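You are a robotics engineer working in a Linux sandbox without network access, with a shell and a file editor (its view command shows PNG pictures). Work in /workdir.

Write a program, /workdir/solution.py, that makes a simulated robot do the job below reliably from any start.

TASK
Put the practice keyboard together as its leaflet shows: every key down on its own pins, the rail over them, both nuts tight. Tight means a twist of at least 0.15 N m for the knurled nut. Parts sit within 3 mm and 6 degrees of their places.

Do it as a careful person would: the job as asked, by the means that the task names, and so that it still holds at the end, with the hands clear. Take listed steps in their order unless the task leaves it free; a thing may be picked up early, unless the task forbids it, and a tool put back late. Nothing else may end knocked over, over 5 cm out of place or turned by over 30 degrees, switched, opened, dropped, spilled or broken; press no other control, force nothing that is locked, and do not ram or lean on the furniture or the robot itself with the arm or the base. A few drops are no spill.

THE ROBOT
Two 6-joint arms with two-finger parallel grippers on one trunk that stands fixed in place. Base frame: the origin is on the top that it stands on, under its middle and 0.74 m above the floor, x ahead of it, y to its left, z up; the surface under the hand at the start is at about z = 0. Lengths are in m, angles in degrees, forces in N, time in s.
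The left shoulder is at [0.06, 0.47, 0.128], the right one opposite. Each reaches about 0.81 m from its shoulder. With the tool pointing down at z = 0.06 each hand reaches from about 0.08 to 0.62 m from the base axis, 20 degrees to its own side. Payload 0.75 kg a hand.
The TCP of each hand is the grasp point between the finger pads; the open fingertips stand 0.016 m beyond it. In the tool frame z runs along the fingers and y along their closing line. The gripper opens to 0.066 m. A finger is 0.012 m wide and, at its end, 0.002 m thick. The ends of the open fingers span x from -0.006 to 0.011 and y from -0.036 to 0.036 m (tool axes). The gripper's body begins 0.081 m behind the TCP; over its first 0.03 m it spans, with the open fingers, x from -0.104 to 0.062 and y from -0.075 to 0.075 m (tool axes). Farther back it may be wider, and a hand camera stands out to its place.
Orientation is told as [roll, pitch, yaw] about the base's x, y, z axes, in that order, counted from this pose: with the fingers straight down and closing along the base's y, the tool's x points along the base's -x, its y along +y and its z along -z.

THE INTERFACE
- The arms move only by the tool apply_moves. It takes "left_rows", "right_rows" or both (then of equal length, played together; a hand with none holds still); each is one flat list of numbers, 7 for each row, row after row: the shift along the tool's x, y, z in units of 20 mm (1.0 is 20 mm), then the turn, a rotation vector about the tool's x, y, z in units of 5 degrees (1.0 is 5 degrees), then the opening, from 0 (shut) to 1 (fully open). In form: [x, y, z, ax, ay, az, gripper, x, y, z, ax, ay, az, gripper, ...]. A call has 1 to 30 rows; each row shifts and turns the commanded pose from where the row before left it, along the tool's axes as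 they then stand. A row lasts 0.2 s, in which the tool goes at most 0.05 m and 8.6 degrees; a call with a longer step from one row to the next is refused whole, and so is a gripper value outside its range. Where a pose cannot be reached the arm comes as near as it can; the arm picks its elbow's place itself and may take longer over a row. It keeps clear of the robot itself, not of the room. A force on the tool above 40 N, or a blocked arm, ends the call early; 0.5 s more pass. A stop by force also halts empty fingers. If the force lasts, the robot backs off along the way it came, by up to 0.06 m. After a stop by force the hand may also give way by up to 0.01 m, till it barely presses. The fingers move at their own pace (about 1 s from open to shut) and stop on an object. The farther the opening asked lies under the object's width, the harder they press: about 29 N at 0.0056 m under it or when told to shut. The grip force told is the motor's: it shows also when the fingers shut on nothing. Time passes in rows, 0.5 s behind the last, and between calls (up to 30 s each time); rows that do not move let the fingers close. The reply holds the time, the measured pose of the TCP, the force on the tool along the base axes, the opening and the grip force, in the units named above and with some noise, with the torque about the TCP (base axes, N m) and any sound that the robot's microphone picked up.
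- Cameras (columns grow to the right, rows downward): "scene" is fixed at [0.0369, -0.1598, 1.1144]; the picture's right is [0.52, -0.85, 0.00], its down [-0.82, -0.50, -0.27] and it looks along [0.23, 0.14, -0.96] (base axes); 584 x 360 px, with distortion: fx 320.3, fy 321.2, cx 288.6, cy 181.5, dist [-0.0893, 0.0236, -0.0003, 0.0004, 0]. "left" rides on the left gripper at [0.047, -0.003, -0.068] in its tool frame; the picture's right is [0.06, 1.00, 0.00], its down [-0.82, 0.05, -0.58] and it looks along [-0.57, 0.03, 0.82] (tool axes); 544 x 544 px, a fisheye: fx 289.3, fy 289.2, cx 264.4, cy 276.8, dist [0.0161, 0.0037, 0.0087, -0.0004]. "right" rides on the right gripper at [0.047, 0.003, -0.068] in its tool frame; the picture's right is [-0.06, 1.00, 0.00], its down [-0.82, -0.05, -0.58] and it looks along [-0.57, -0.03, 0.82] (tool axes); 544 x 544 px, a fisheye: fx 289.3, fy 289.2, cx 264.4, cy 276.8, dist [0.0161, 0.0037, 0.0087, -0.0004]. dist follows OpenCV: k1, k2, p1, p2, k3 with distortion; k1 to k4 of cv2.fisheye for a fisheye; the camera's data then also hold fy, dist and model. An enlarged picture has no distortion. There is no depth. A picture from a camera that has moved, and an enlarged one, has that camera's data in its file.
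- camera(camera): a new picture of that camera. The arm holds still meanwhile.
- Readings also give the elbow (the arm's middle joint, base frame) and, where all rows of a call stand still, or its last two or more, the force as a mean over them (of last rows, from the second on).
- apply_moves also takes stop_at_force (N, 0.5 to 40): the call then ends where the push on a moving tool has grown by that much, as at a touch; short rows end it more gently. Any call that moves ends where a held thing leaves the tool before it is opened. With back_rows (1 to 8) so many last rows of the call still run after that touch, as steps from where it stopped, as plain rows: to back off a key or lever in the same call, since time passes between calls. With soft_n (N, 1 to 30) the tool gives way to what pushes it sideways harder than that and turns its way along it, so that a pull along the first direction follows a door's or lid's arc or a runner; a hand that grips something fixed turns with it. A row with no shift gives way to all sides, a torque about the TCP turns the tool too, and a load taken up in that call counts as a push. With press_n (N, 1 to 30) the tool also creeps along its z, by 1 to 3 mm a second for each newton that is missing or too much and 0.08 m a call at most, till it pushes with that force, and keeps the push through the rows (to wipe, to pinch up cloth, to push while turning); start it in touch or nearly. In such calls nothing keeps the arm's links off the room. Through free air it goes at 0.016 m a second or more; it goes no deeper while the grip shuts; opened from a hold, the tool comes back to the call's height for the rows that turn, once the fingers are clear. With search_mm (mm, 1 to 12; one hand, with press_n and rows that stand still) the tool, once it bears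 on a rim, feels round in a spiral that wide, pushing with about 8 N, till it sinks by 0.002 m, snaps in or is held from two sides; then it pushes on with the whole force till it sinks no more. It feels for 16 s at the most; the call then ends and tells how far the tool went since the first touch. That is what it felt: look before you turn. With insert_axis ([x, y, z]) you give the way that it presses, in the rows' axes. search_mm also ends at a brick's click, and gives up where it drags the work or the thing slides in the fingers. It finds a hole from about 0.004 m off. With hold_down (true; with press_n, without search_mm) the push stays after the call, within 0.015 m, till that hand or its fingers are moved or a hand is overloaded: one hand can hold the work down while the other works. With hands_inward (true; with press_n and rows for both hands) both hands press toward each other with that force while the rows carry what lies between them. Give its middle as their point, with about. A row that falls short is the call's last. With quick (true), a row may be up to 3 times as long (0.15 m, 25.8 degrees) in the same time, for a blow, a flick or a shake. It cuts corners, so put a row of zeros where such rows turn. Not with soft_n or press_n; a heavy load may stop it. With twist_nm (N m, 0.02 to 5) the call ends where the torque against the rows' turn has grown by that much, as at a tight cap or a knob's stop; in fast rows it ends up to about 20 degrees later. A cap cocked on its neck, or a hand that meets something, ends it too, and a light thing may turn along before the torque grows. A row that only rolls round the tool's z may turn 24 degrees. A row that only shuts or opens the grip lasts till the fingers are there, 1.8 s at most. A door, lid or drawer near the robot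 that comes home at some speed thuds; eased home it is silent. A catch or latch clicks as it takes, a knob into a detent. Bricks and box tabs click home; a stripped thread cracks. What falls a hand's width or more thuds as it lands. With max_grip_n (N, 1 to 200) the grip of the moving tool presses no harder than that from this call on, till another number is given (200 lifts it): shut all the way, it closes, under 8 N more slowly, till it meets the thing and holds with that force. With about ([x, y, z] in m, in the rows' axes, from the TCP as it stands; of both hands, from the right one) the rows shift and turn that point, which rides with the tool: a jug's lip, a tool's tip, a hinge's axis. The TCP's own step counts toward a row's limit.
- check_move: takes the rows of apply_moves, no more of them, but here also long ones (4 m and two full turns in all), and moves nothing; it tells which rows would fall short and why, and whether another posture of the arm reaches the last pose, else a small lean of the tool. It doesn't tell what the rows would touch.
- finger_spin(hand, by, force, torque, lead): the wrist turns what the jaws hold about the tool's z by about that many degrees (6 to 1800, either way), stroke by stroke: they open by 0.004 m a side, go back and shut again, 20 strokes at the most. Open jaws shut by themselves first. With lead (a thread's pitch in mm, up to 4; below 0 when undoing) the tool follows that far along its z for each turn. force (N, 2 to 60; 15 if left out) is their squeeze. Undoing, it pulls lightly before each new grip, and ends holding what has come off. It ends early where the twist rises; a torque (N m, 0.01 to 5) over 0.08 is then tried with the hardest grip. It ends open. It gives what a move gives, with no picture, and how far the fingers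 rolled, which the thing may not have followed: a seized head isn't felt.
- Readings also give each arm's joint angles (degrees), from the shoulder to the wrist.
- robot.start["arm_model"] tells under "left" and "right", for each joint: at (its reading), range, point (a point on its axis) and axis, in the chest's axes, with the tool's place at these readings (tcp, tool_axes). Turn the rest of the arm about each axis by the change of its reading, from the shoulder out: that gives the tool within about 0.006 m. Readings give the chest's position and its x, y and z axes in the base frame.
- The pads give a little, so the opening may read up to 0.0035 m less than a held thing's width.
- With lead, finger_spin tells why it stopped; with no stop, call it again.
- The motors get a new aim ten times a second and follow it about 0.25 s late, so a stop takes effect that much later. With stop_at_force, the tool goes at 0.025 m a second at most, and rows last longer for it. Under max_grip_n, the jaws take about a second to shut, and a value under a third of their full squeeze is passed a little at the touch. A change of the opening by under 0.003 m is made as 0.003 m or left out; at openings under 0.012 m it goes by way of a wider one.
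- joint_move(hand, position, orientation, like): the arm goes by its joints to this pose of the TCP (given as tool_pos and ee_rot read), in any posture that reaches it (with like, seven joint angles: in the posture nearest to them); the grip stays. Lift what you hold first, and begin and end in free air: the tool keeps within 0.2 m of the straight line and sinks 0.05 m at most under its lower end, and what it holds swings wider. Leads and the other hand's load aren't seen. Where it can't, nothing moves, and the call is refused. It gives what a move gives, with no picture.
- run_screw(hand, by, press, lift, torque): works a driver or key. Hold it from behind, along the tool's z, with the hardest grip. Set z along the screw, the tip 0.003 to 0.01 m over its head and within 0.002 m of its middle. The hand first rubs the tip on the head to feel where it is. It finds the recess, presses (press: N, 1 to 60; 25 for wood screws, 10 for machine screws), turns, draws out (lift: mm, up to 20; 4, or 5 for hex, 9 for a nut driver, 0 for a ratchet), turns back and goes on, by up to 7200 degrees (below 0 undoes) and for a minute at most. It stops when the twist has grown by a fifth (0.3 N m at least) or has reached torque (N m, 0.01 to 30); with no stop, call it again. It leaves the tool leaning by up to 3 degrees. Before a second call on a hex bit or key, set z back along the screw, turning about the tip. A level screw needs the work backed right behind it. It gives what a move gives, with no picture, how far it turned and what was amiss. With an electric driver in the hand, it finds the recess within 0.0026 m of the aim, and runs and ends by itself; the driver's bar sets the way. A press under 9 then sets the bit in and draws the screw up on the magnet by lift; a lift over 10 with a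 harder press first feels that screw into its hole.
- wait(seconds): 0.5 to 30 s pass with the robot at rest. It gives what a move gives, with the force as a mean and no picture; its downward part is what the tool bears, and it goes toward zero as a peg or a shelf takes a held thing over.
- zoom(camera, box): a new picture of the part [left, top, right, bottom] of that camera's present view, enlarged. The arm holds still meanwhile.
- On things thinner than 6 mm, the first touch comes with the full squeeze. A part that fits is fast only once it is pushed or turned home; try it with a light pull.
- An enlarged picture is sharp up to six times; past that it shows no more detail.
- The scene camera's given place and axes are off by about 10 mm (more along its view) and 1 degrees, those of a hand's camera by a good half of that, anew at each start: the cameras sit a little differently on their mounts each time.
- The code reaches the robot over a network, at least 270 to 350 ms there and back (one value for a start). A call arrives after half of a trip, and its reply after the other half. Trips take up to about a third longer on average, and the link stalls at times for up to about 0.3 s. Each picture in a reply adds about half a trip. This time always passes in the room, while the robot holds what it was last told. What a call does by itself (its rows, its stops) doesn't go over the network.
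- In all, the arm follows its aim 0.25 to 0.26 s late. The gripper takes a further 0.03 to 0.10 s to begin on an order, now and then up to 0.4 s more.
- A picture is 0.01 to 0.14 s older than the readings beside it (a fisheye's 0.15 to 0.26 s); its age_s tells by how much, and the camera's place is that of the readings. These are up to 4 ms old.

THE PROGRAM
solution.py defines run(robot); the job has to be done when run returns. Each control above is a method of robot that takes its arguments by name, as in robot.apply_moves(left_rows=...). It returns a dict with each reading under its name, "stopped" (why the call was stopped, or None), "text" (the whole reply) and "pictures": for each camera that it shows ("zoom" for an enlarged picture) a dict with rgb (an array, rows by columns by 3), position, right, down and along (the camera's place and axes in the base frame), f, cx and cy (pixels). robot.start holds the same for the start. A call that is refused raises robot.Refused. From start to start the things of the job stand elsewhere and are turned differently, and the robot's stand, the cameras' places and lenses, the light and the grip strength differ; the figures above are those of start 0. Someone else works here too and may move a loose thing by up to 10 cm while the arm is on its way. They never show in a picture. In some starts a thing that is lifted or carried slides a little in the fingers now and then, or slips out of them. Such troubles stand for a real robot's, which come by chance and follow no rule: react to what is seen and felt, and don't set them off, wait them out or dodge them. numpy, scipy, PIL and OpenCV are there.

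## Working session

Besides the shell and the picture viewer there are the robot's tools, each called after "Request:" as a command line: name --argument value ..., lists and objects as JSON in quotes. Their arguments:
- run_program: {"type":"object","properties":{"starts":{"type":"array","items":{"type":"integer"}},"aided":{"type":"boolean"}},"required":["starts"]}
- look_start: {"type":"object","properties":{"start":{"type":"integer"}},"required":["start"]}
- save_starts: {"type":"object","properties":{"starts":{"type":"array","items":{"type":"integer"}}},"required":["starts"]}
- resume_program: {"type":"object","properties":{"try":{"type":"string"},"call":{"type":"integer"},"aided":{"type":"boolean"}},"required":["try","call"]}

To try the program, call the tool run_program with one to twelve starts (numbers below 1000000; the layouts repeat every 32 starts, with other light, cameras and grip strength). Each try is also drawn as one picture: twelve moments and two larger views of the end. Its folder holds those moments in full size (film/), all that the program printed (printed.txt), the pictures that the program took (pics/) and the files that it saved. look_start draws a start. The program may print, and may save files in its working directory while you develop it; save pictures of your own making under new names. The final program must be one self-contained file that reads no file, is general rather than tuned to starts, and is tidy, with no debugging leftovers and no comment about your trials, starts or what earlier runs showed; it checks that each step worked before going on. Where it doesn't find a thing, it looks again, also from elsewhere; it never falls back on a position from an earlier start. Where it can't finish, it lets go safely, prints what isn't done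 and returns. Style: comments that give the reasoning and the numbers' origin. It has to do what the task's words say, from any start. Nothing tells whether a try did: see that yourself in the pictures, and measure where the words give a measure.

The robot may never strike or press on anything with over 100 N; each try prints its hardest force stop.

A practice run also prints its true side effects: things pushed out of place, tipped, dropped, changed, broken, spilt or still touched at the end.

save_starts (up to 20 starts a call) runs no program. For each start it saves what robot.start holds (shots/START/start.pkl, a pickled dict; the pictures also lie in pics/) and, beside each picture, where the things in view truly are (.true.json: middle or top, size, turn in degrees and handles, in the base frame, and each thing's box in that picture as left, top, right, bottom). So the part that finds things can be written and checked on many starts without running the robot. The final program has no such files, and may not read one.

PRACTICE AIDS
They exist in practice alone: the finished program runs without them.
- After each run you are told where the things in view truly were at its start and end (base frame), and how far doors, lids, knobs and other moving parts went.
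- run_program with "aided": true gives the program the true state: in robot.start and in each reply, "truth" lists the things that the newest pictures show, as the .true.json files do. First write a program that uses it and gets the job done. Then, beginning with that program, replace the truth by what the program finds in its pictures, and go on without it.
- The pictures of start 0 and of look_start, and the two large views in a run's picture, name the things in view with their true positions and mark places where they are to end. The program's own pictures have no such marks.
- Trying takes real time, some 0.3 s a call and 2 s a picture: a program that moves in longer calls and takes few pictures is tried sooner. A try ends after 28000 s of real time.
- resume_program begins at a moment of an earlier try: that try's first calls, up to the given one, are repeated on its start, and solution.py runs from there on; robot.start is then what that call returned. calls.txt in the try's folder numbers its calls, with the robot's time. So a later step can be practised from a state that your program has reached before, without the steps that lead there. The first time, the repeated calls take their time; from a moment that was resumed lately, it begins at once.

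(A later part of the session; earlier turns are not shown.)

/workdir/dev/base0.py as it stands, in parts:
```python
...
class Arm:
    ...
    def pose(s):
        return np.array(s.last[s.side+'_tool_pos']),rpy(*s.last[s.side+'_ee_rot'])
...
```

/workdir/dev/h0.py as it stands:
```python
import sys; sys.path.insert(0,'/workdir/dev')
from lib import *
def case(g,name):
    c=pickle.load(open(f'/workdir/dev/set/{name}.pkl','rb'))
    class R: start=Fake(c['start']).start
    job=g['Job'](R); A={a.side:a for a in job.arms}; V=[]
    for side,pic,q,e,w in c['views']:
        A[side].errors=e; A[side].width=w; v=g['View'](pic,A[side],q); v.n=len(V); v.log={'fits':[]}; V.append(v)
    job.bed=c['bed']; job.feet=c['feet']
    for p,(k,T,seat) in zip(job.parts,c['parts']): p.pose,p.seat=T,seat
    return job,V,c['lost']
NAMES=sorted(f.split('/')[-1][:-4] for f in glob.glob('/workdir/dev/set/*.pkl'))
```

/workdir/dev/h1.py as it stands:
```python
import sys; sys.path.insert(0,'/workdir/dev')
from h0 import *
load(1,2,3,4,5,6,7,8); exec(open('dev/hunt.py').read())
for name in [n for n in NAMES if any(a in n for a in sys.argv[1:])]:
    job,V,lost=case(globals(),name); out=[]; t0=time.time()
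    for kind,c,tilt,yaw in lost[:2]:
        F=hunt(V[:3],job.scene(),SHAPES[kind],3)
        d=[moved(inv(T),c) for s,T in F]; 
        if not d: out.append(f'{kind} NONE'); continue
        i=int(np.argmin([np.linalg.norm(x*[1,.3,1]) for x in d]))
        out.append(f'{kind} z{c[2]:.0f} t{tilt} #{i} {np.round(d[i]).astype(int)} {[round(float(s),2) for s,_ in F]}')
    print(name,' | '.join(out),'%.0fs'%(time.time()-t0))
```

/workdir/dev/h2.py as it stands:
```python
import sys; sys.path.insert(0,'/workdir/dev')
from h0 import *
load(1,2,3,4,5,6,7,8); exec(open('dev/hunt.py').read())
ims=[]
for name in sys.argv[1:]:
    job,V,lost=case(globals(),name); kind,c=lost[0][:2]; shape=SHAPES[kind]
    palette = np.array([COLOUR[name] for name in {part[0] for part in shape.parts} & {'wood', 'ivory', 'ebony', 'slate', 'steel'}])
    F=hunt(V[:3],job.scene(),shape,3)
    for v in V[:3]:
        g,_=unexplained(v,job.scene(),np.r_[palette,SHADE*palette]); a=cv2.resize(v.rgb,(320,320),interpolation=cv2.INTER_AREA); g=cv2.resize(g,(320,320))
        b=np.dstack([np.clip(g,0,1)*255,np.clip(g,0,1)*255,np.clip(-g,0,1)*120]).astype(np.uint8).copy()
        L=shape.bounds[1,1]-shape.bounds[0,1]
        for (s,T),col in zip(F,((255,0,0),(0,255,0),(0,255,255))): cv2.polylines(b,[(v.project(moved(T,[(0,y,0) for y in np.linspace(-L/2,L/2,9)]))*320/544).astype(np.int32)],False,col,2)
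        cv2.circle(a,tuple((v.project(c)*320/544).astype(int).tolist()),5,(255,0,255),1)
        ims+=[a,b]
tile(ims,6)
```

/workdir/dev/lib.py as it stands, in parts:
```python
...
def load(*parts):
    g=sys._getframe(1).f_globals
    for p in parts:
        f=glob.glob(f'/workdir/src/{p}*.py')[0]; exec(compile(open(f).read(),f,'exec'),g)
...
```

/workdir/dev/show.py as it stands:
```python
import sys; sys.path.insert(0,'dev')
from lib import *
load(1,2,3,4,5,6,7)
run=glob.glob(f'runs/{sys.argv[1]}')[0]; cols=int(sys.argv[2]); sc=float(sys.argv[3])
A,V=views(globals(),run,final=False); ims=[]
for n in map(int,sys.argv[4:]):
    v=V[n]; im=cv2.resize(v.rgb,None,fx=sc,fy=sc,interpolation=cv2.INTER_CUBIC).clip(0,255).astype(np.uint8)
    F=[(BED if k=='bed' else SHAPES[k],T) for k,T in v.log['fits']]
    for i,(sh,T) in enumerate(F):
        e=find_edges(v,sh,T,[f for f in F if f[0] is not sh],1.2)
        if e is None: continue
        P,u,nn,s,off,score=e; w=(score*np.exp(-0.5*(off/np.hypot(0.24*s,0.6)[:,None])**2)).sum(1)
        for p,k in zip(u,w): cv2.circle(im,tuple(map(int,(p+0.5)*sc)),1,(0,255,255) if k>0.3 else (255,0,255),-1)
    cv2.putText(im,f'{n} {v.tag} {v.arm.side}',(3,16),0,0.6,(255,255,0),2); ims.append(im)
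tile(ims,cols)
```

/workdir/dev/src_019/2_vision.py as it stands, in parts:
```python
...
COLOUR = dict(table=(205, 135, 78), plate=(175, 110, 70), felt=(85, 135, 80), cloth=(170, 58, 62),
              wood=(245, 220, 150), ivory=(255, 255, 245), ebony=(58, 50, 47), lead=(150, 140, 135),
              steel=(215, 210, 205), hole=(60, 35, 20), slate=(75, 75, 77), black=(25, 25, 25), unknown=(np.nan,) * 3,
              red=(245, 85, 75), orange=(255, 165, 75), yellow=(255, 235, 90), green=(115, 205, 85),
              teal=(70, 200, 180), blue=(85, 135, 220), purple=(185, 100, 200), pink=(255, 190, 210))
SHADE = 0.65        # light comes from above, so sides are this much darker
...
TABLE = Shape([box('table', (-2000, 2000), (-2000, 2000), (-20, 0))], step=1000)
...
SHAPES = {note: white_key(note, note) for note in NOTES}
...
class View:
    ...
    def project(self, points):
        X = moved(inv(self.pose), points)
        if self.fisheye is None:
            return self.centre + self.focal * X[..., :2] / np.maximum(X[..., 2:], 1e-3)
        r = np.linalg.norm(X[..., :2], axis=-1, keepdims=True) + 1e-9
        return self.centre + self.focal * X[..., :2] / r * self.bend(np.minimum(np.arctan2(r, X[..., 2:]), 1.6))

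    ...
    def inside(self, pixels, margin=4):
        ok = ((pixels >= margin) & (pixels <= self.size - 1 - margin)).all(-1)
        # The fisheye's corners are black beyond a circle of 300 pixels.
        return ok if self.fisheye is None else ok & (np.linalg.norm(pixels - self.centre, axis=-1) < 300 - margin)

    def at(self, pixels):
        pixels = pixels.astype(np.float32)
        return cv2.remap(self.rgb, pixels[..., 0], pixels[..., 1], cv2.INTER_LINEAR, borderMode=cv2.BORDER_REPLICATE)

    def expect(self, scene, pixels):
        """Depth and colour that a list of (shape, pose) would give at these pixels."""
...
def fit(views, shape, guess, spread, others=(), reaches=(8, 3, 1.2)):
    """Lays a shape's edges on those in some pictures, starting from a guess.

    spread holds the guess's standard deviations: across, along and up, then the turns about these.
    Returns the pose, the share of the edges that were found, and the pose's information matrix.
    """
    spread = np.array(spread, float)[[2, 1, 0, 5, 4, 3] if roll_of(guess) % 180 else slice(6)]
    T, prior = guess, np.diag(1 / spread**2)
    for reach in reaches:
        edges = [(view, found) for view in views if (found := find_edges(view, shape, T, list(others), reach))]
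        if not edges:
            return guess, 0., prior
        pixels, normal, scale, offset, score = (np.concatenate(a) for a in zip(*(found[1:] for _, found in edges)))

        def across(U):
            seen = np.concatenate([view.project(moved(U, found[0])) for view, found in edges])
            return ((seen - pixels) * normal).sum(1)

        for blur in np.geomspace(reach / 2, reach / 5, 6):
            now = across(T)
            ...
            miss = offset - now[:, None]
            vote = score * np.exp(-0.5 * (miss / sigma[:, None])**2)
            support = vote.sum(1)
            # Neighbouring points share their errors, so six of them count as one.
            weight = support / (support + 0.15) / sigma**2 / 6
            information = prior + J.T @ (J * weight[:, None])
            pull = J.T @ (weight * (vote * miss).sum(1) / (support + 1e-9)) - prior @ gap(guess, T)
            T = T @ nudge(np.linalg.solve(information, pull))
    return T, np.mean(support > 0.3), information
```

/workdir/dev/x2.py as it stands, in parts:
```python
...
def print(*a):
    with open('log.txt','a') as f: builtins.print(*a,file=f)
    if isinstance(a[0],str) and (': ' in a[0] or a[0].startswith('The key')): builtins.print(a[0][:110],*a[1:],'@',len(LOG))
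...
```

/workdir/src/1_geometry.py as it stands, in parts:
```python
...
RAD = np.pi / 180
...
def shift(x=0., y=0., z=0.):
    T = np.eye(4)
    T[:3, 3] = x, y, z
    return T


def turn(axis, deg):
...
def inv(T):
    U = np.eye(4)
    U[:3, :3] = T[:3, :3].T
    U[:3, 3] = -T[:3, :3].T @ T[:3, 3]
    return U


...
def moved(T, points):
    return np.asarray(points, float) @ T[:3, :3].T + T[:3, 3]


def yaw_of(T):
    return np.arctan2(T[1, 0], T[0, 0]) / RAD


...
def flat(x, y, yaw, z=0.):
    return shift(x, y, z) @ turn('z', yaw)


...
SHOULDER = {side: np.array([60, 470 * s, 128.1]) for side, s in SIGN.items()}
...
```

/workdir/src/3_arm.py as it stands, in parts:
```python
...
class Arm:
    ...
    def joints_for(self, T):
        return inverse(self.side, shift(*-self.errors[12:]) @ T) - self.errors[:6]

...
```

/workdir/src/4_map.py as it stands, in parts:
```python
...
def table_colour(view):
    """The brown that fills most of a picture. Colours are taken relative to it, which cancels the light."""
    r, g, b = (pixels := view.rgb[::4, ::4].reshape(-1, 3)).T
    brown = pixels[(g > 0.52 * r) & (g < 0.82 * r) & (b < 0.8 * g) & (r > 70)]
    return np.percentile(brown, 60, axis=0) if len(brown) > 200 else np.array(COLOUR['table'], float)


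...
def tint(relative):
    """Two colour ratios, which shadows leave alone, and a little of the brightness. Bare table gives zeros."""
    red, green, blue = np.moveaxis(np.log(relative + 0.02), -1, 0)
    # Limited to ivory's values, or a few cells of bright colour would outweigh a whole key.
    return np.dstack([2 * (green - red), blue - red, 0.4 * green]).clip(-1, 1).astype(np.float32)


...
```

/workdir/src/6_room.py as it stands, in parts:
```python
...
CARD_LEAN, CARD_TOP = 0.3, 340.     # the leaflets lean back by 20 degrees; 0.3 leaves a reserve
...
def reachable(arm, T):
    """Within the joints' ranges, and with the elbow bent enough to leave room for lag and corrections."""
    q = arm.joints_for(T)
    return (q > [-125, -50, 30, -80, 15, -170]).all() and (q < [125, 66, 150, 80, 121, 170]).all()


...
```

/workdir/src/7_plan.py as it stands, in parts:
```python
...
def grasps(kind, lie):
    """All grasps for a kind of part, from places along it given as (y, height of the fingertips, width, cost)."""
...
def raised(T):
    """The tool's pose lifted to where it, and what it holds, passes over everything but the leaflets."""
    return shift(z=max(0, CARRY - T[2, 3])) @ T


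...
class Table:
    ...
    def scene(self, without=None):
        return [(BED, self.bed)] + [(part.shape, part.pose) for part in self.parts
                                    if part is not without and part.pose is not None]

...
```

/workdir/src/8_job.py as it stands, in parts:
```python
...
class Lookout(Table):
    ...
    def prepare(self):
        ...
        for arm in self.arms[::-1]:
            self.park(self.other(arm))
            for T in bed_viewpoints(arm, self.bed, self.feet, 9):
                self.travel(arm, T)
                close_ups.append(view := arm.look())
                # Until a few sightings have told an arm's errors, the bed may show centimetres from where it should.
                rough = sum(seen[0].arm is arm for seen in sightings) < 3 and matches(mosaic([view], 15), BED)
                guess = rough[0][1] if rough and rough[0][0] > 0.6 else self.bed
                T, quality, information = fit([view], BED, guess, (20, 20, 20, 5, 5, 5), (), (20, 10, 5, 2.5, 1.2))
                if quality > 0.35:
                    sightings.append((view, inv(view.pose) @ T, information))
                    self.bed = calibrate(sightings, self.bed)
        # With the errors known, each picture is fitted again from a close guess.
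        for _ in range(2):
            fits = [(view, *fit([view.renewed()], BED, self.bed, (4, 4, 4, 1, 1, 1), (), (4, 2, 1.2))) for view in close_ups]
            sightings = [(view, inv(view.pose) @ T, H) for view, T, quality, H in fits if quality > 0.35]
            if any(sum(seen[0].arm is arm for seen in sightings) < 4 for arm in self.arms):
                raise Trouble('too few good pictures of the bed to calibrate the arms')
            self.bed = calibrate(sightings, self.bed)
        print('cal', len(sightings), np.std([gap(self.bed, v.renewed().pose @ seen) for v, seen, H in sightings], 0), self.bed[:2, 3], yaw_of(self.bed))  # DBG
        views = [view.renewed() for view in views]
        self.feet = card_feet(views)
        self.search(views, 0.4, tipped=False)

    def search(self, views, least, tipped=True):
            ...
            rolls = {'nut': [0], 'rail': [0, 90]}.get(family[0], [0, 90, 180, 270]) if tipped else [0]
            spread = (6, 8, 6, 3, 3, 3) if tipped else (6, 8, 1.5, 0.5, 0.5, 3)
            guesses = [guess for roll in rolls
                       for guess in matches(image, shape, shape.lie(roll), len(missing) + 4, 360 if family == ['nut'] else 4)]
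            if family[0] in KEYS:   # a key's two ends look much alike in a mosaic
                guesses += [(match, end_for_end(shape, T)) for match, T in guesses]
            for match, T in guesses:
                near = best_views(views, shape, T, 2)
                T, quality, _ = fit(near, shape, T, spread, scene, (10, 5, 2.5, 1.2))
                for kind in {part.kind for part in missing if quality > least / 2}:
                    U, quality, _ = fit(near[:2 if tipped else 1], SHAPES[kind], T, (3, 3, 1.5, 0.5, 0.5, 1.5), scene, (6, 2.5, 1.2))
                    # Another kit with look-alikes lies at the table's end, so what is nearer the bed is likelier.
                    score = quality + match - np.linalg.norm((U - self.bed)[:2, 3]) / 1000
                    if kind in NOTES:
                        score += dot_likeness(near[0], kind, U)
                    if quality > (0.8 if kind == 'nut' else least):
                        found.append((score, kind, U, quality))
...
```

View /workdir/pics/m.png

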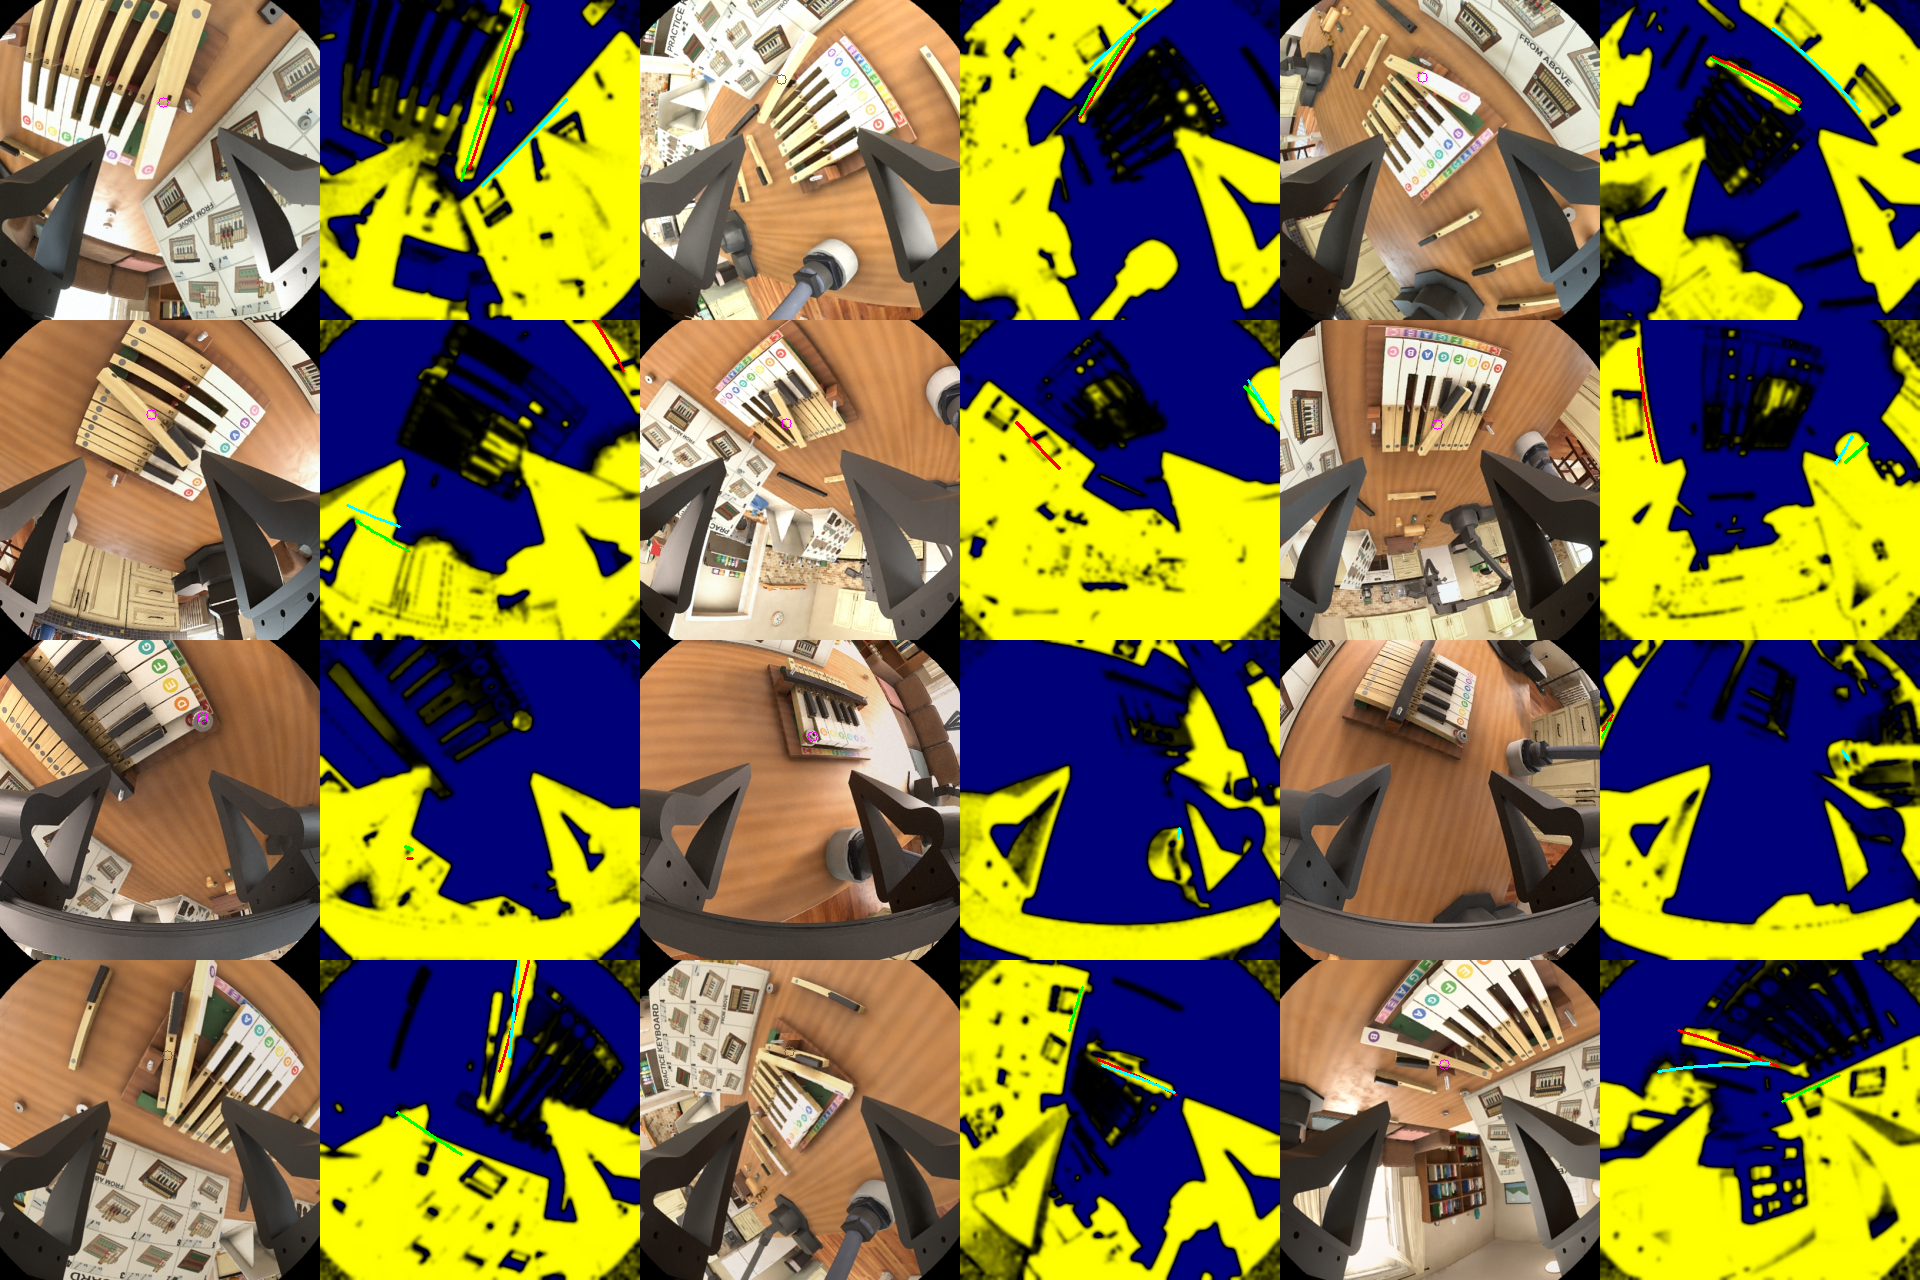

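```bash
cd /workdir; cat > dev/hunt.py <<'E'
import os
KE=float(os.environ.get('KE',1)); TH=int(os.environ.get('TH',25))
def unexplained(view, scene, palette):
    """For every second pixel: how much better one of these colours suits it than the known scene's, and that scene's depth."""
    pixels = np.stack(np.meshgrid(*[np.arange(0., n, 2) for n in view.size]), -1)
    depth, colour = view.expect(scene + [(TABLE, np.eye(4))], pixels.reshape(-1, 2))
    seen = tint(view.at(pixels) / table_colour(view))
    known = tint(np.nan_to_num(colour / COLOUR['table'], nan=1).reshape(seen.shape))
    # The known scene may be off by a few pixels.
    misfit = np.min([np.linalg.norm(seen - np.roll(known, offset, (0, 1)), axis=2) for offset in product((-1, 0, 1), repeat=2)], 0)
    own = np.linalg.norm(seen[:, :, None] - tint(np.array([palette]) / COLOUR['table']), axis=3).min(2)
    gain = np.clip((misfit - own) / 0.3, -1, 1)
    gain = cv2.GaussianBlur(gain, (0, 0), 1.5)
    wide = cv2.morphologyEx(cv2.morphologyEx(gain, cv2.MORPH_CLOSE, np.ones((3, 3))), cv2.MORPH_OPEN, cv2.getStructuringElement(cv2.MORPH_ELLIPSE, (TH, TH)))
    return gain - np.maximum(wide, 0), depth.reshape(misfit.shape)


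def hunt(views, scene, shape, count, feet):
    random = np.random.default_rng(0)
    size = np.diff(shape.bounds, axis=0)[0]
    palette = np.array([COLOUR[name] for name in {part[0] for part in shape.parts} & {'wood', 'ivory', 'ebony', 'slate', 'steel'}])
    maps = [unexplained(view, scene, np.r_[palette, SHADE * palette]) for view in views]

    def evidence(points):
        total, seen = 0, 0
        for view, (gain, depth) in zip(views, maps):
            pixels = view.project(points)
            column, row = np.moveaxis(np.clip(pixels / 2, 0, view.size // 2 - 1).round().astype(int), -1, 0)
            distance = np.linalg.norm(points - view.pose[:3, 3], axis=-1)
            shows = view.inside(pixels) & (distance < np.minimum(depth[row, column] - 4, 450))
            total, seen = total + shows * gain[row, column], seen + shows
        return total / np.maximum(seen, 3)

    seeds = []
    for view, (gain, _) in zip(views, maps):
        pixels = 2. * np.argwhere(gain > 0.2)[:, ::-1]
        if len(pixels):
            rays = view.rays(random.choice(pixels, 20000))
            seeds.append(view.pose[:3, 3] + rays * ((random.uniform(4, 80, len(rays)) - view.pose[2, 3]) / rays[:, 2])[:, None])
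    seeds = np.vstack(seeds)
    seeds = seeds[evidence(seeds) > 0.2]
    seeds = seeds[clearance(seeds,feet)>10]
    steps = np.linspace(-0.48, 0.48, 21)[:, None] * size[1]
    found = []
    while len(found) < count and len(seeds) > 1:
        middle, other = random.choice(seeds, (2, 5000))
        way = other - middle + random.normal(0, 1, middle.shape)
        middle = (middle + other) / 2 if size[1] > 50 else middle
        for spread in (6, 4, 3, 2, 1, 1):
            way /= np.linalg.norm(way, axis=1, keepdims=True)
            line = middle[:, None] + steps * way[:, None]
            score = evidence(line)
            for _, T in found:
                score[np.linalg.norm(moved(inv(T), line)[..., ::2], axis=-1) < 14] = 0
            score = score.mean(1) - (line[..., 2].min(1) < 4) - (abs(way[:, 2]) > 0.4)
            best = np.argsort(-score)[:40]
            top = score[best[0]], middle[best[0]], way[best[0]]
            middle, way = np.repeat(middle[best], 25, 0), np.repeat(way[best], 25, 0)
            middle = middle + spread * (random.normal(0, 0.6, middle.shape) + way * random.normal(0, size[1] / 60, (len(way), 1)))
            way = way + random.normal(0, spread / size[1], way.shape)
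        s, m, w = top
        T = shift(*m) @ turn('z', np.arctan2(-w[0], w[1]) / RAD) @ turn('x', np.arcsin(w[2]) / RAD)
        found.append((s, T))
        local = moved(inv(T), seeds)
        seeds = seeds[(np.linalg.norm(local[:, ::2], axis=1) > 18) | (abs(local[:, 1]) > size[1] / 2 + 10)]
    return found

def clearance(points, feet):
    mast = np.hypot(points[:, 0], points[:, 1]) - np.where(points[:, 2] < 90, 50, 30)
    stands = np.hypot(points[:, 0] - SHOULDER['left'][0], abs(points[:, 1]) - SHOULDER['left'][1]) - 90
    ahead = feet[:, 0] + CARD_LEAN * points[:, 2:] - points[:, :1]
    cards = np.hypot(np.maximum(ahead, 0), points[:, 1:2] - feet[:, 1]).min(1,initial=np.inf)
    return np.min([mast,stands,cards],0)
E
sed -i 's/SHAPES\[kind\],3)/SHAPES[kind],3,job.feet)/' dev/h1.py; sed -i 's/shape,3)/shape,3,job.feet)/' dev/h2.py; python3 dev/h1.py 022 023
```

```text
022_96_43 red z33 t47 #0 [ 1 -7 -1] [0.74, 0.64, 0.62] 1s
022_96_52 red z33 t47 #0 [ 1  6 -6] [0.67, 0.58, 0.56] | orange z13 t36 #2 [1 6 2] [0.67, 0.58, 0.56] 2s
023_100_63 green z9 t0 #0 [ 4  3 -3] [0.8, 0.38, 0.48] 1s
023_100_90 purple z42 t53 #0 [-4  6  1] [0.86, 0.77, 0.72] 1s
023_100_99 sharp z38 t0 #2 [-2  3 -2] [0.88, 0.6, 0.61] | purple z42 t51 #0 [-3  0 -1] [0.81, 0.6, 0.55] 2s
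023_101_88 pink z55 t20 #0 [0 3 5] [0.86, 0.79, 0.69] 1s
023_102_39 red z25 t6 #0 [ 0  1 -7] [0.75, 0.5, 0.34] | sharp z6 t90 #1 [ 1 -5 -3] [0.82, 0.68, 0.49] 2s
023_103_145 sharp z55 t73 #2 [ -3  48 -10] [0.3, 0.29, 0.25] 1s
023_104_96 pink z9 t179 #0 [-10  -1   0] [0.93, 0.89, 0.75] 1s
023_105_170 nut z40 t175 #2 [ 39 164 -76] [0.57, 0.54, 0.5] 1s
023_107_151 rail z6 t0 #0 [ 1  0 -1] [0.89, 0.79, 0.43] 1s
023_107_185 nut z12 t90 #1 [-871  771   86] [1.0, 1.0, 1.0] 1s
023_107_45 orange z9 t0 #0 [ 1  6 -5] [0.77, 0.34, 0.3] 1s
023_108_100 blue z45 t83 #0 [ 0  1 -6] [0.86, 0.75, 0.72] | purple z42 t11 #1 [ 5 -3 -7] [0.86, 0.75, 0.72] 3s
023_108_38 red z9 t0 #0 [ 3  4 -6] [0.88, 0.43, 0.32] 1s
023_108_91 blue z45 t83 #0 [-3  5  3] [0.92, 0.81, 0.47] 1s
023_124_127 sharp z14 t0 #0 [-1 -4 -3] [0.67, 0.41, 0.37] 1s
023_97_53 yellow z47 t48 #1 [ 2  4 -4] [0.83, 0.75, 0.66] 1s
023_97_62 yellow z47 t50 #0 [0 1 4] [0.77, 0.78, 0.66] | teal z43 t92 #1 [-2 -4 -3] [0.77, 0.78, 0.66] 3s
023_98_164 nut z74 t0 #2 [ 91 112 -32] [0.95, 0.95, 0.93] 1s
023_98_45 orange z9 t0 #0 [ 0  1 -7] [0.65, 0.36, 0.35] 1s
```

```bash
cd /workdir; python3 - <<'E'
import re
s=open('src/2_vision.py').read()
s=s.replace("return guess, 0., prior","return guess, 0., prior, 0").replace("return T, np.mean(support > 0.3), information","return T, np.mean(support > 0.3), information, len(support)")
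s=s.replace("Returns the pose, the share of the edges that were found, and the pose's information matrix.","Returns the pose, the share of the edge points that were found, the pose's information matrix, and the points' number.")
open('src/2_vision.py','w').write(s)
s=open('src/8_job.py').read()
s=s.replace("quality, _ = ","quality, *_ = ").replace("T, quality, information = ","T, quality, information, _ = ").replace("for view, T, quality, H in fits","for view, T, quality, H, _ in fits")
open('src/8_job.py','w').write(s)
E
cat > dev/h3.py <<'E'
import sys; sys.path.insert(0,'/workdir/dev')
from h0 import *
load(1,2,3,4,5,6,7,8); exec(open('dev/hunt.py').read())
ALL=[]
for name in [n for n in NAMES if any(a in n for a in sys.argv[1:])]:
    job,V,lost=case(globals(),name); V=V[:3]; scene=job.scene()
    for kind,c,tilt,yaw in lost[:2]:
        if kind=='nut' or tilt==0 and c[2]<16 and '021' in name: continue
        t0=time.time(); shape=SHAPES[kind]; mid=np.array([0,shape.bounds[:,1].mean(),9]); R=[]
        for i,(s,axis) in enumerate(hunt(V,scene,shape,3,job.feet)):
            for flip,roll in product((0,180),range(0,360,30)):
                T=axis@turn('z',flip)@turn('y',roll)@shift(*-mid)
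                T,q,H,n=fit(V,shape,T,(6,8,6,3,10,3),scene,(10,5,2.5,1.2))
                e=np.linalg.norm(moved(T,shape.bounds.mean(0))-c); tl=np.degrees(np.arccos(np.clip(T[2,2],-1,1)))
                R.append((i,s,flip,roll,q,n,e,tl-tilt,(yaw_of(T)-yaw+180)%360-180,T))
        ALL.append((name,kind,tilt,R))
        f=lambda r:'#%d q%.2f n%d e%.0f t%.0f y%.0f'%(r[0],*r[4:9])
        print(name,kind,tilt,'|',f(max(R,key=lambda r:r[4])),'|',f(max(R,key=lambda r:(r[4]-.35)*r[5])),'%.0fs'%(time.time()-t0),flush=True)
pickle.dump(ALL,open(f'/tmp/h3_{sys.argv[1]}.pkl','wb'))
E
export OMP_NUM_THREADS=1 OPENBLAS_NUM_THREADS=1; python3 dev/h3.py 023_10 > /tmp/a.txt & python3 dev/h3.py 022 023_9 021 > /tmp/b.txt; wait; cat /tmp/a.txt /tmp/b.txt
```

```text
023_100_63 green 0 | #2 q0.93 n1068 e4 t1 y-0 | #2 q0.93 n1068 e4 t1 y-0 11s
023_100_90 purple 53 | #0 q0.60 n1183 e2 t-6 y2 | #0 q0.60 n1183 e2 t-6 y2 16s
023_100_99 sharp 0 | #2 q0.54 n851 e3 t1 y-0 | #2 q0.54 n851 e3 t1 y-0 12s
023_100_99 purple 51 | #0 q0.57 n1232 e2 t-7 y3 | #0 q0.57 n1232 e2 t-7 y3 14s
023_101_88 pink 20 | #2 q0.59 n1316 e3 t-1 y1 | #2 q0.59 n1316 e3 t-1 y1 15s
023_102_39 red 6 | #0 q0.59 n1258 e6 t-1 y-0 | #0 q0.59 n1258 e6 t-1 y-0 11s
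023_102_39 sharp 90 | #1 q0.54 n754 e5 t7 y-2 | #1 q0.54 n754 e5 t7 y-2 9s
023_103_145 sharp 73 | #1 q0.34 n503 e189 t81 y-156 | #1 q0.34 n503 e189 t81 y-156 9s
023_104_96 pink 179 | #0 q0.82 n800 e8 t-0 y-180 | #2 q0.71 n1219 e8 t-178 y0 11s
023_107_151 rail 0 | #0 q0.88 n768 e4 t1 y90 | #0 q0.83 n1064 e4 t0 y90 9s
023_107_45 orange 0 | #0 q0.82 n949 e5 t1 y-0 | #0 q0.82 n949 e5 t1 y-0 10s
023_108_100 blue 83 | #1 q0.63 n825 e32 t85 y100 | #1 q0.63 n825 e32 t85 y100 14s
023_108_100 purple 11 | #1 q0.79 n1255 e3 t0 y-0 | #1 q0.79 n1255 e3 t0 y-0 13s
023_108_38 red 0 | #0 q0.66 n1087 e3 t2 y0 | #0 q0.66 n1087 e3 t2 y0 10s
023_108_91 blue 83 | #0 q0.68 n1139 e3 t-1 y-4 | #0 q0.68 n1139 e3 t-1 y-4 14s
021_65_51 sharp 90 | #0 q0.70 n653 e6 t-3 y-176 | #0 q0.70 n653 e6 t-3 y-176 9s
021_75_39 sharp 90 | #1 q0.67 n707 e4 t-3 y-168 | #1 q0.67 n707 e4 t-3 y-168 10s
021_75_56 yellow 179 | #2 q0.69 n711 e13 t-36 y0 | #1 q0.67 n966 e16 t-54 y178 13s
021_77_51 sharp 90 | #1 q0.57 n751 e6 t14 y-1 | #1 q0.57 n751 e6 t14 y-1 11s
021_77_57 sharp 90 | #0 q0.63 n804 e5 t11 y-0 | #0 q0.63 n804 e5 t11 y-0 10s
021_80_51 sharp 90 | #0 q0.59 n575 e7 t65 y-178 | #2 q0.55 n830 e3 t-10 y-178 10s
021_82_57 orange 90 | #2 q0.67 n1012 e4 t-6 y-65 | #2 q0.67 n1012 e4 t-6 y-65 11s
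021_87_51 sharp 90 | #0 q0.76 n545 e4 t2 y15 | #1 q0.67 n747 e3 t7 y1 9s
021_94_51 sharp 90 | #0 q0.61 n580 e9 t5 y7 | #0 q0.61 n580 e9 t5 y7 8s
022_96_43 red 47 | #1 q0.62 n1004 e4 t79 y4 | #0 q0.57 n1268 e4 t-3 y0 14s
022_96_52 red 47 | #1 q0.55 n1179 e4 t-1 y1 | #1 q0.55 n1179 e4 t-1 y1 12s
022_96_52 orange 36 | #2 q0.70 n1321 e5 t-1 y0 | #2 q0.70 n1321 e5 t-1 y0 12s
023_97_53 yellow 48 | #1 q0.60 n1284 e8 t-4 y-1 | #1 q0.60 n1284 e8 t-4 y-1 14s
023_97_62 yellow 50 | #0 q0.57 n1286 e7 t-5 y-1 | #0 q0.57 n1286 e7 t-5 y-1 13s
023_97_62 teal 92 | #1 q0.54 n875 e6 t3 y-25 | #1 q0.54 n875 e6 t3 y-25 13s
023_98_45 orange 0 | #0 q0.89 n1094 e1 t2 y-1 | #0 q0.89 n1094 e1 t2 y-1 9s
```

```bash
cd /workdir; grep -n -A32 -m1 -B3 "sight 126" runs/023_start124/log.txt | cut -c1-170; grep "found sharp" runs/023_start124/log.txt | head -5; echo; sed -n 296,306p runs/023_start98/log.txt | cut -c1-200; sed -n 323,345p runs/023_start98/log.txt | cut -c1-200; grep -h -A3 "pushed" runs/023_start10[357]/log.txt runs/02[02]_*/log.txt | grep -E "pushed|off" | cut -c1-150 | head -20
```

```text
236-  bed 125 ['0.71'] [-0.16 -0.39 -0.84 -0.43 -0.21  0.26]
237-  SEATED 125 0.74 [-0.71 -0.13  0.53 -0.26 -0.64 -0.96] ([0.351, 0.009, 0.038], 0, -9.0)
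238-sharp right -45/-90/-10/-24 (array([ 287.52, -244.74]), 117) t 854.5
239:  sight 126 0.42 [-0.86  2.42 -0.38  0.04 -0.18  0.08] 
240-sharp: it is not where it was
241-  found sharp 1.23 0.80 [ 582.77 -329.9    -3.62] -173 0 err 5
242-FREE nut right 0 0 0.0 False
243-  sight 130 0.98 [ 0.28  0.41 -0.21 -0.   -0.01  0.01] 
244-  sight 131 0.99 [ 0.45  0.12 -0.36  0.01  0.02  0.  ] 
245-  down 0.3 -0.5 0.7
246-  width 22.0 23.5
247-  held 132 0.89 1 [ 1.58  0.32  0.64  0.31 -0.04 -0.  ]
248-  held 133 0.86 1 [-0.22  0.1   0.32  0.16 -0.16  0.  ]
249-FREE nut right 0 0 0.0 False
250-  sight 134 0.99 [ 0.83  0.63  0.01 -0.02 -0.04  0.01] 
251-  sight 135 0.99 [ 0.04  0.05 -0.66  0.08 -0.    0.  ] 
252-  down 0.5 0.5 -0.5
253-  width 23.8 23.5
254-  held 136 0.91 1 [ 0.48  0.27  0.04  0.32 -0.19 -0.  ]
255-  held 137 0.69 3 [-0.46  0.33  0.56  0.21  0.13  0.  ]
256-FREE nut right 0 0 0.0 False
257-  sight 138 0.97 [-0.05  0.18  1.1   0.04 -0.1   0.  ] 
258-  sight 139 0.97 [-0.12 -0.14 -0.07 -0.02  0.11  0.  ] 
259-  down -0.0 0.3 0.1
260-  width 23.4 23.5
261-  held 140 0.53 3 [ 0.03  0.58  0.55  0.06  0.11 -0.  ]
262-  held 141 0.64 3 [-0.12  0.15  0.16  0.35  0.17  0.  ]
263-FREE nut right 0 0 0.0 False
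264-  sight 142 0.96 [ 4.1  -0.16  1.44 -0.03 -0.16  0.  ] 
265-  sight 143 1.00 [-0.34  0.19 -0.71  0.15  0.15  0.  ] 
266-  down 0.0 0.4 -0.2
267-  width 22.0 23.5
268-  held 144 0.59 3 [-0.13  0.51  0.36  0.1   0.01  0.  ]
269-  held 145 0.65 3 [-0.12  0.04  0.06  0.25  0.2   0.  ]
270-FREE nut right 0 0 0.0 False
271-  sight 146 0.97 [ 0.32  0.37  0.32  0.05 -0.08  0.  ] 
  found sharp 1.43 0.78 [ 304.1  -244.94   -0.83] 87 0 err 1
  found sharp 1.13 0.63 [309.13 202.6   -0.19] -86 0 err 7
  found sharp 1.04 0.70 [ 304.77 -475.57   -0.66] -87 0 err 3
  found sharp 1.03 0.63 [305.31 378.15  -0.23] -86 0 err 8
  found sharp 0.76 0.56 [ 580.01 -328.83   -0.26] -174 0 err 5

  bed 158 ['0.52'] [-0.57 -0.14 -1.45 -0.1   0.14 -0.16]
  held 159 0.90 1 [ 0.46  0.06 -0.68 -0.03 -0.43  0.  ]
  bed 159 ['0.55'] [-0.06  0.38 -1.35 -0.24  0.12  0.11]
  settled [ 0.67  2.15 21.52] ([0.347, -0.096, 0.089], 1, 58.0)
  pushed [ 0.88  2.62 14.41]
  held 160 0.81 3 [ 0.31  0.13  0.93  0.12 -1.01  0.  ]
  bed 160 ['0.45'] [ 0.18 -0.55 -1.3  -0.21 -0.06  0.06]
  off [-3.26  9.5  11.08  2.28 -0.7  44.76] [1.4, -2.3, 12.7] ([0.351, -0.101, 0.078], 2, 103.0)
  RETRY False
  held 161 0.87 1 [ 0.17 -0.05 -0.13  0.08 -0.47  0.  ]
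  bed 161 ['0.53'] [-0.    0.58 -1.48 -0.31 -0.05 -0.04]
nut right 0/-120/0/0 goal t 1358.0
  sight 167 0.99 [ 1.45  1.49  0.03 -0.02 -0.06  0.  ] 
  sight 168 1.00 [ 0.34  0.38 -0.8   0.1  -0.07 -0.  ] 
  down -0.2 -0.1 2.1
  width 22.3 23.5
  held 169 0.82 3 [-0.15 -1.    1.41  0.02 -0.21  0.  ]
  held 170 0.62 3 [-0.15 -0.16  0.15 -0.49  0.33 -0.  ]
  bed 170 ['0.42', '0.43'] [-0.41  0.23 -1.18  0.12 -0.12  0.92]
  held 171 0.77 3 [-0.22  0.03  0.05 -0.26  0.6  -0.  ]
  bed 171 ['0.49'] [ 0.16  0.21 -1.33  0.02 -0.13  0.01]
  settled [-1.5   0.15 20.89] ([0.327, -0.082, 0.074], 0, -12.0)
  pushed [-2.42  2.2  16.83]
  held 172 0.68 3 [-0.89 -1.72  2.48  8.84 -5.11  0.04]
  bed 172 ['0.38', '0.38'] [-0.35 -0.55 -1.04  0.03 -0.12 -0.33]
  off [ 33.34 -10.86   7.59   8.93  -3.64  42.75] [2.6, -7.3, 5.8] ([0.327, -0.081, 0.074], 0, 88.0)
  bed 173 ['0.49'] [ 0.6  -1.33 -1.88 -0.25 -0.25  0.01]
  SEATED 173 0.96 [ 0.53  0.33  8.68 -1.07 -0.38 -0.01] ([0.326, -0.081, 0.074], 0, 96.0)
tighten right 46 -1.0 t 1434.9
  bed 174 ['0.51'] [-0.56  1.25 -1.84 -0.49  0.03  0.28]
   grip 23.5 [-0.88  0.66  1.2 ] ([0.326, -0.081, 0.074], 0, 97.0)
   stroke 1467.7 q6 155 None [-0.07, -0.05, 0.05] [ 0.   -0.04  3.8 ] ([0.326, -0.081, 0.073], 0, 151.0)
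  bed 175 ['0.48'] [-0.26  0.08 -1.37 -0.37 -0.05  0.1 ]
   grip 22.3 [-1.93  0.56  0.25] ([0.326, -0.081, 0.073], 0, 153.0)
  pushed [0.23 0.4  6.3 ]
  off [ 0.13  0.05  5.27  0.33 -0.7  52.39] [0.4, -0.2, 1.8] ([0.459, -0.556, 0.012], 90, -92.0)
```

```bash
cd /workdir; python3 dev/show.py 023_start124 3 0.8 126 127 128; cp pics/m.png pics/n.png; python3 dev/show.py 023_start98 3 1.1 161 162 163; python3 - <<'E'
import cv2,numpy as np
a=cv2.imread('/workdir/pics/n.png'); b=cv2.imread('/workdir/pics/m.png'); a=cv2.copyMakeBorder(a,0,0,0,b.shape[1]-a.shape[1],0); cv2.imwrite('/workdir/pics/m.png',np.vstack([a,b]))
E
```

```text
(no output)
```

View /workdir/pics/m.png

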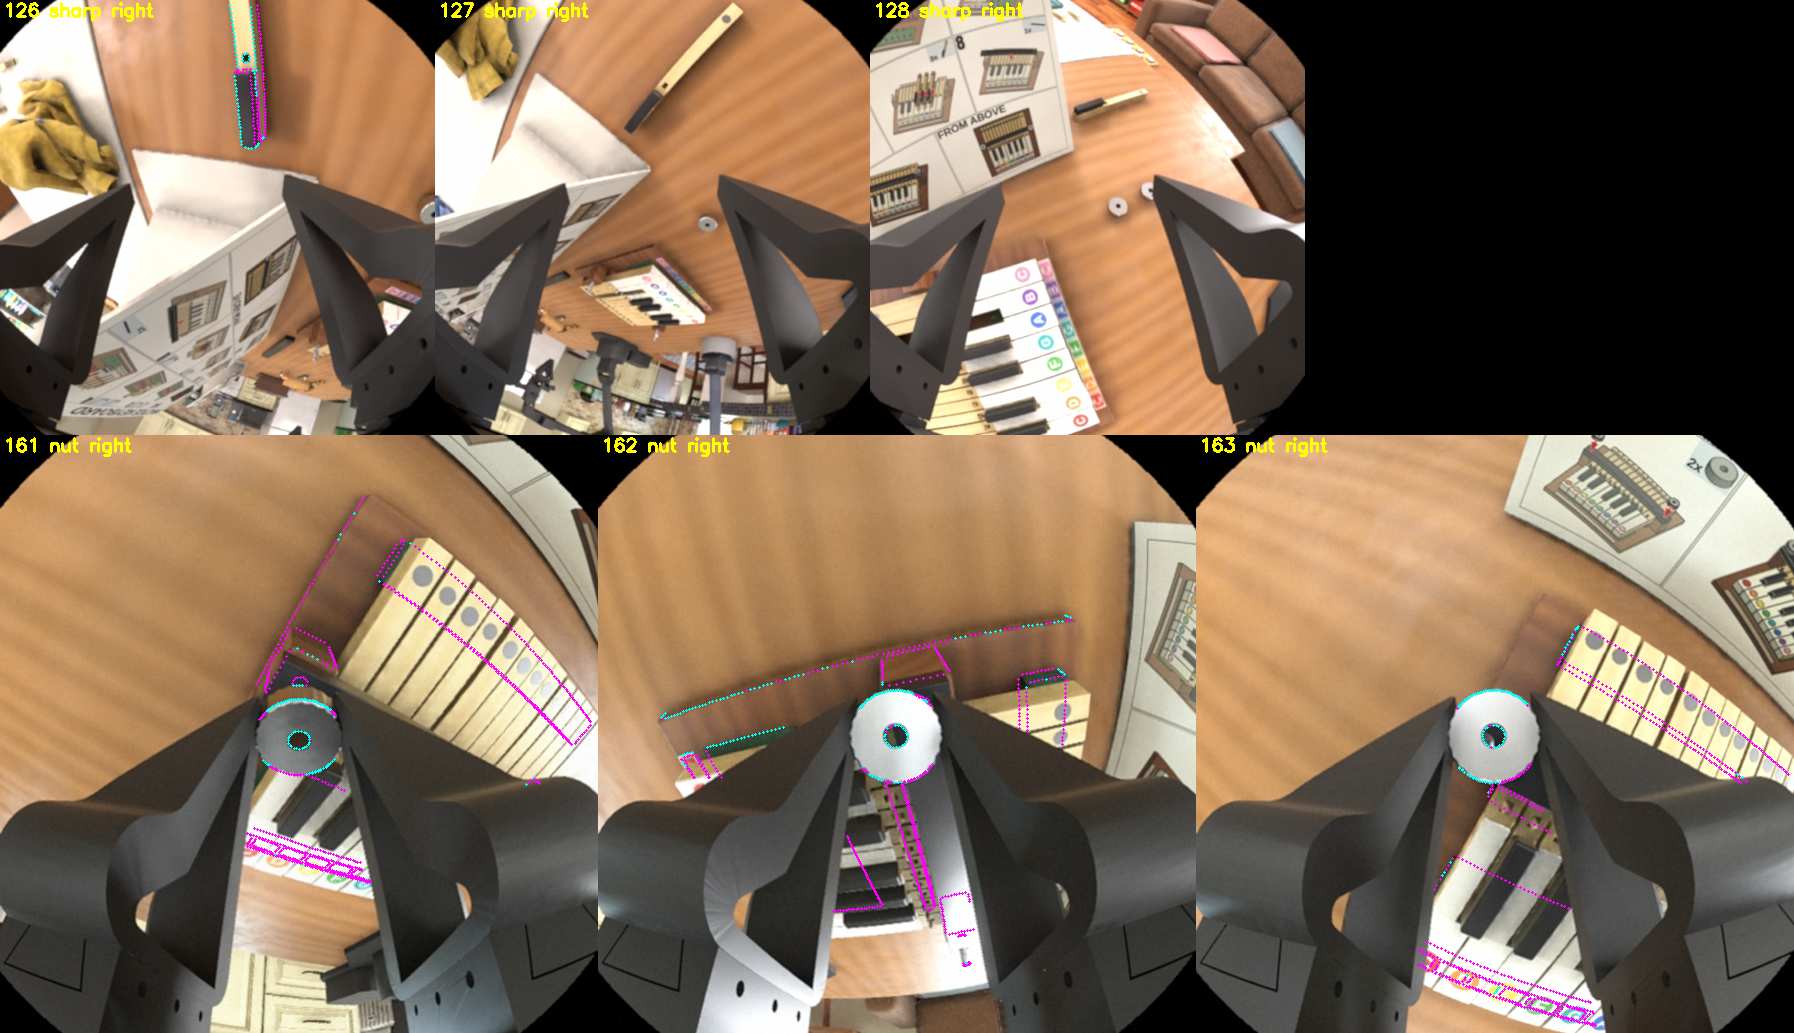

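```bash
cd /workdir; cat > /tmp/t.py <<'E'
import sys; sys.path.insert(0,'/workdir/dev')
from h0 import *
load(1,2,3,4,5,6,7,8)
job,V,lost=case(globals(),'023_124_127')
p=[p for p in job.parts if p.pose is None][0]; p.pose=flat(582.8,-329.9,-173); arm=job.arms[1]
F=job.feet; print([(F[i].round(),F[i+69].round()) for i in range(0,len(F),70)])
for g in grasps('sharp',0)[:30:3]:
    T=p.pose@g.pose; pts=moved(T,g.outline)
    print(g.y,g.lean,round(g.cost,1),arm.joints_for(T).round(),reachable(arm,T),reachable(arm,raised(T)),round(clearance(pts,F)))
E
python3 /tmp/t.py
```

```text
[(array([ 522., -240.]), array([504., 182.])), (array([506., 634.]), array([504., 778.])), (array([ 596., -434.]), array([ 592., -266.]))]
-20 0.0 0.0 [ 16.  44.  59.   2.  78. 100.] True True 0
-20 0.0 0.3 [ 16.  44.  59.   2.  78. -80.] True True 0
-20 20.0 1.0 [ 23.  49.  51. -17.  87. 109.] True True 0
15 10.0 1.2 [ 16.  45.  60.  -8.  78. 102.] True True 0
-20 20.0 1.3 [ 23.  49.  51. -17.  87. -71.] True True 0
-20 12.0 1.4 [ 17.  35.  76.  -0.  58. 102.] True True 0
-20 15.620499351813308 1.7 [ 18.  64.  20.  -5. 110. 102.] False False 0
-20 15.620499351813308 1.7 [12. 34. 79. 12. 56. 92.] True True 1
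-20 15.620499351813308 2.0 [ 12.  34.  79.  12.  56. -88.] True True 1
-20 15.620499351813308 2.0 [ 18.  64.  20.  -5. 110. -78.] False False 0
```

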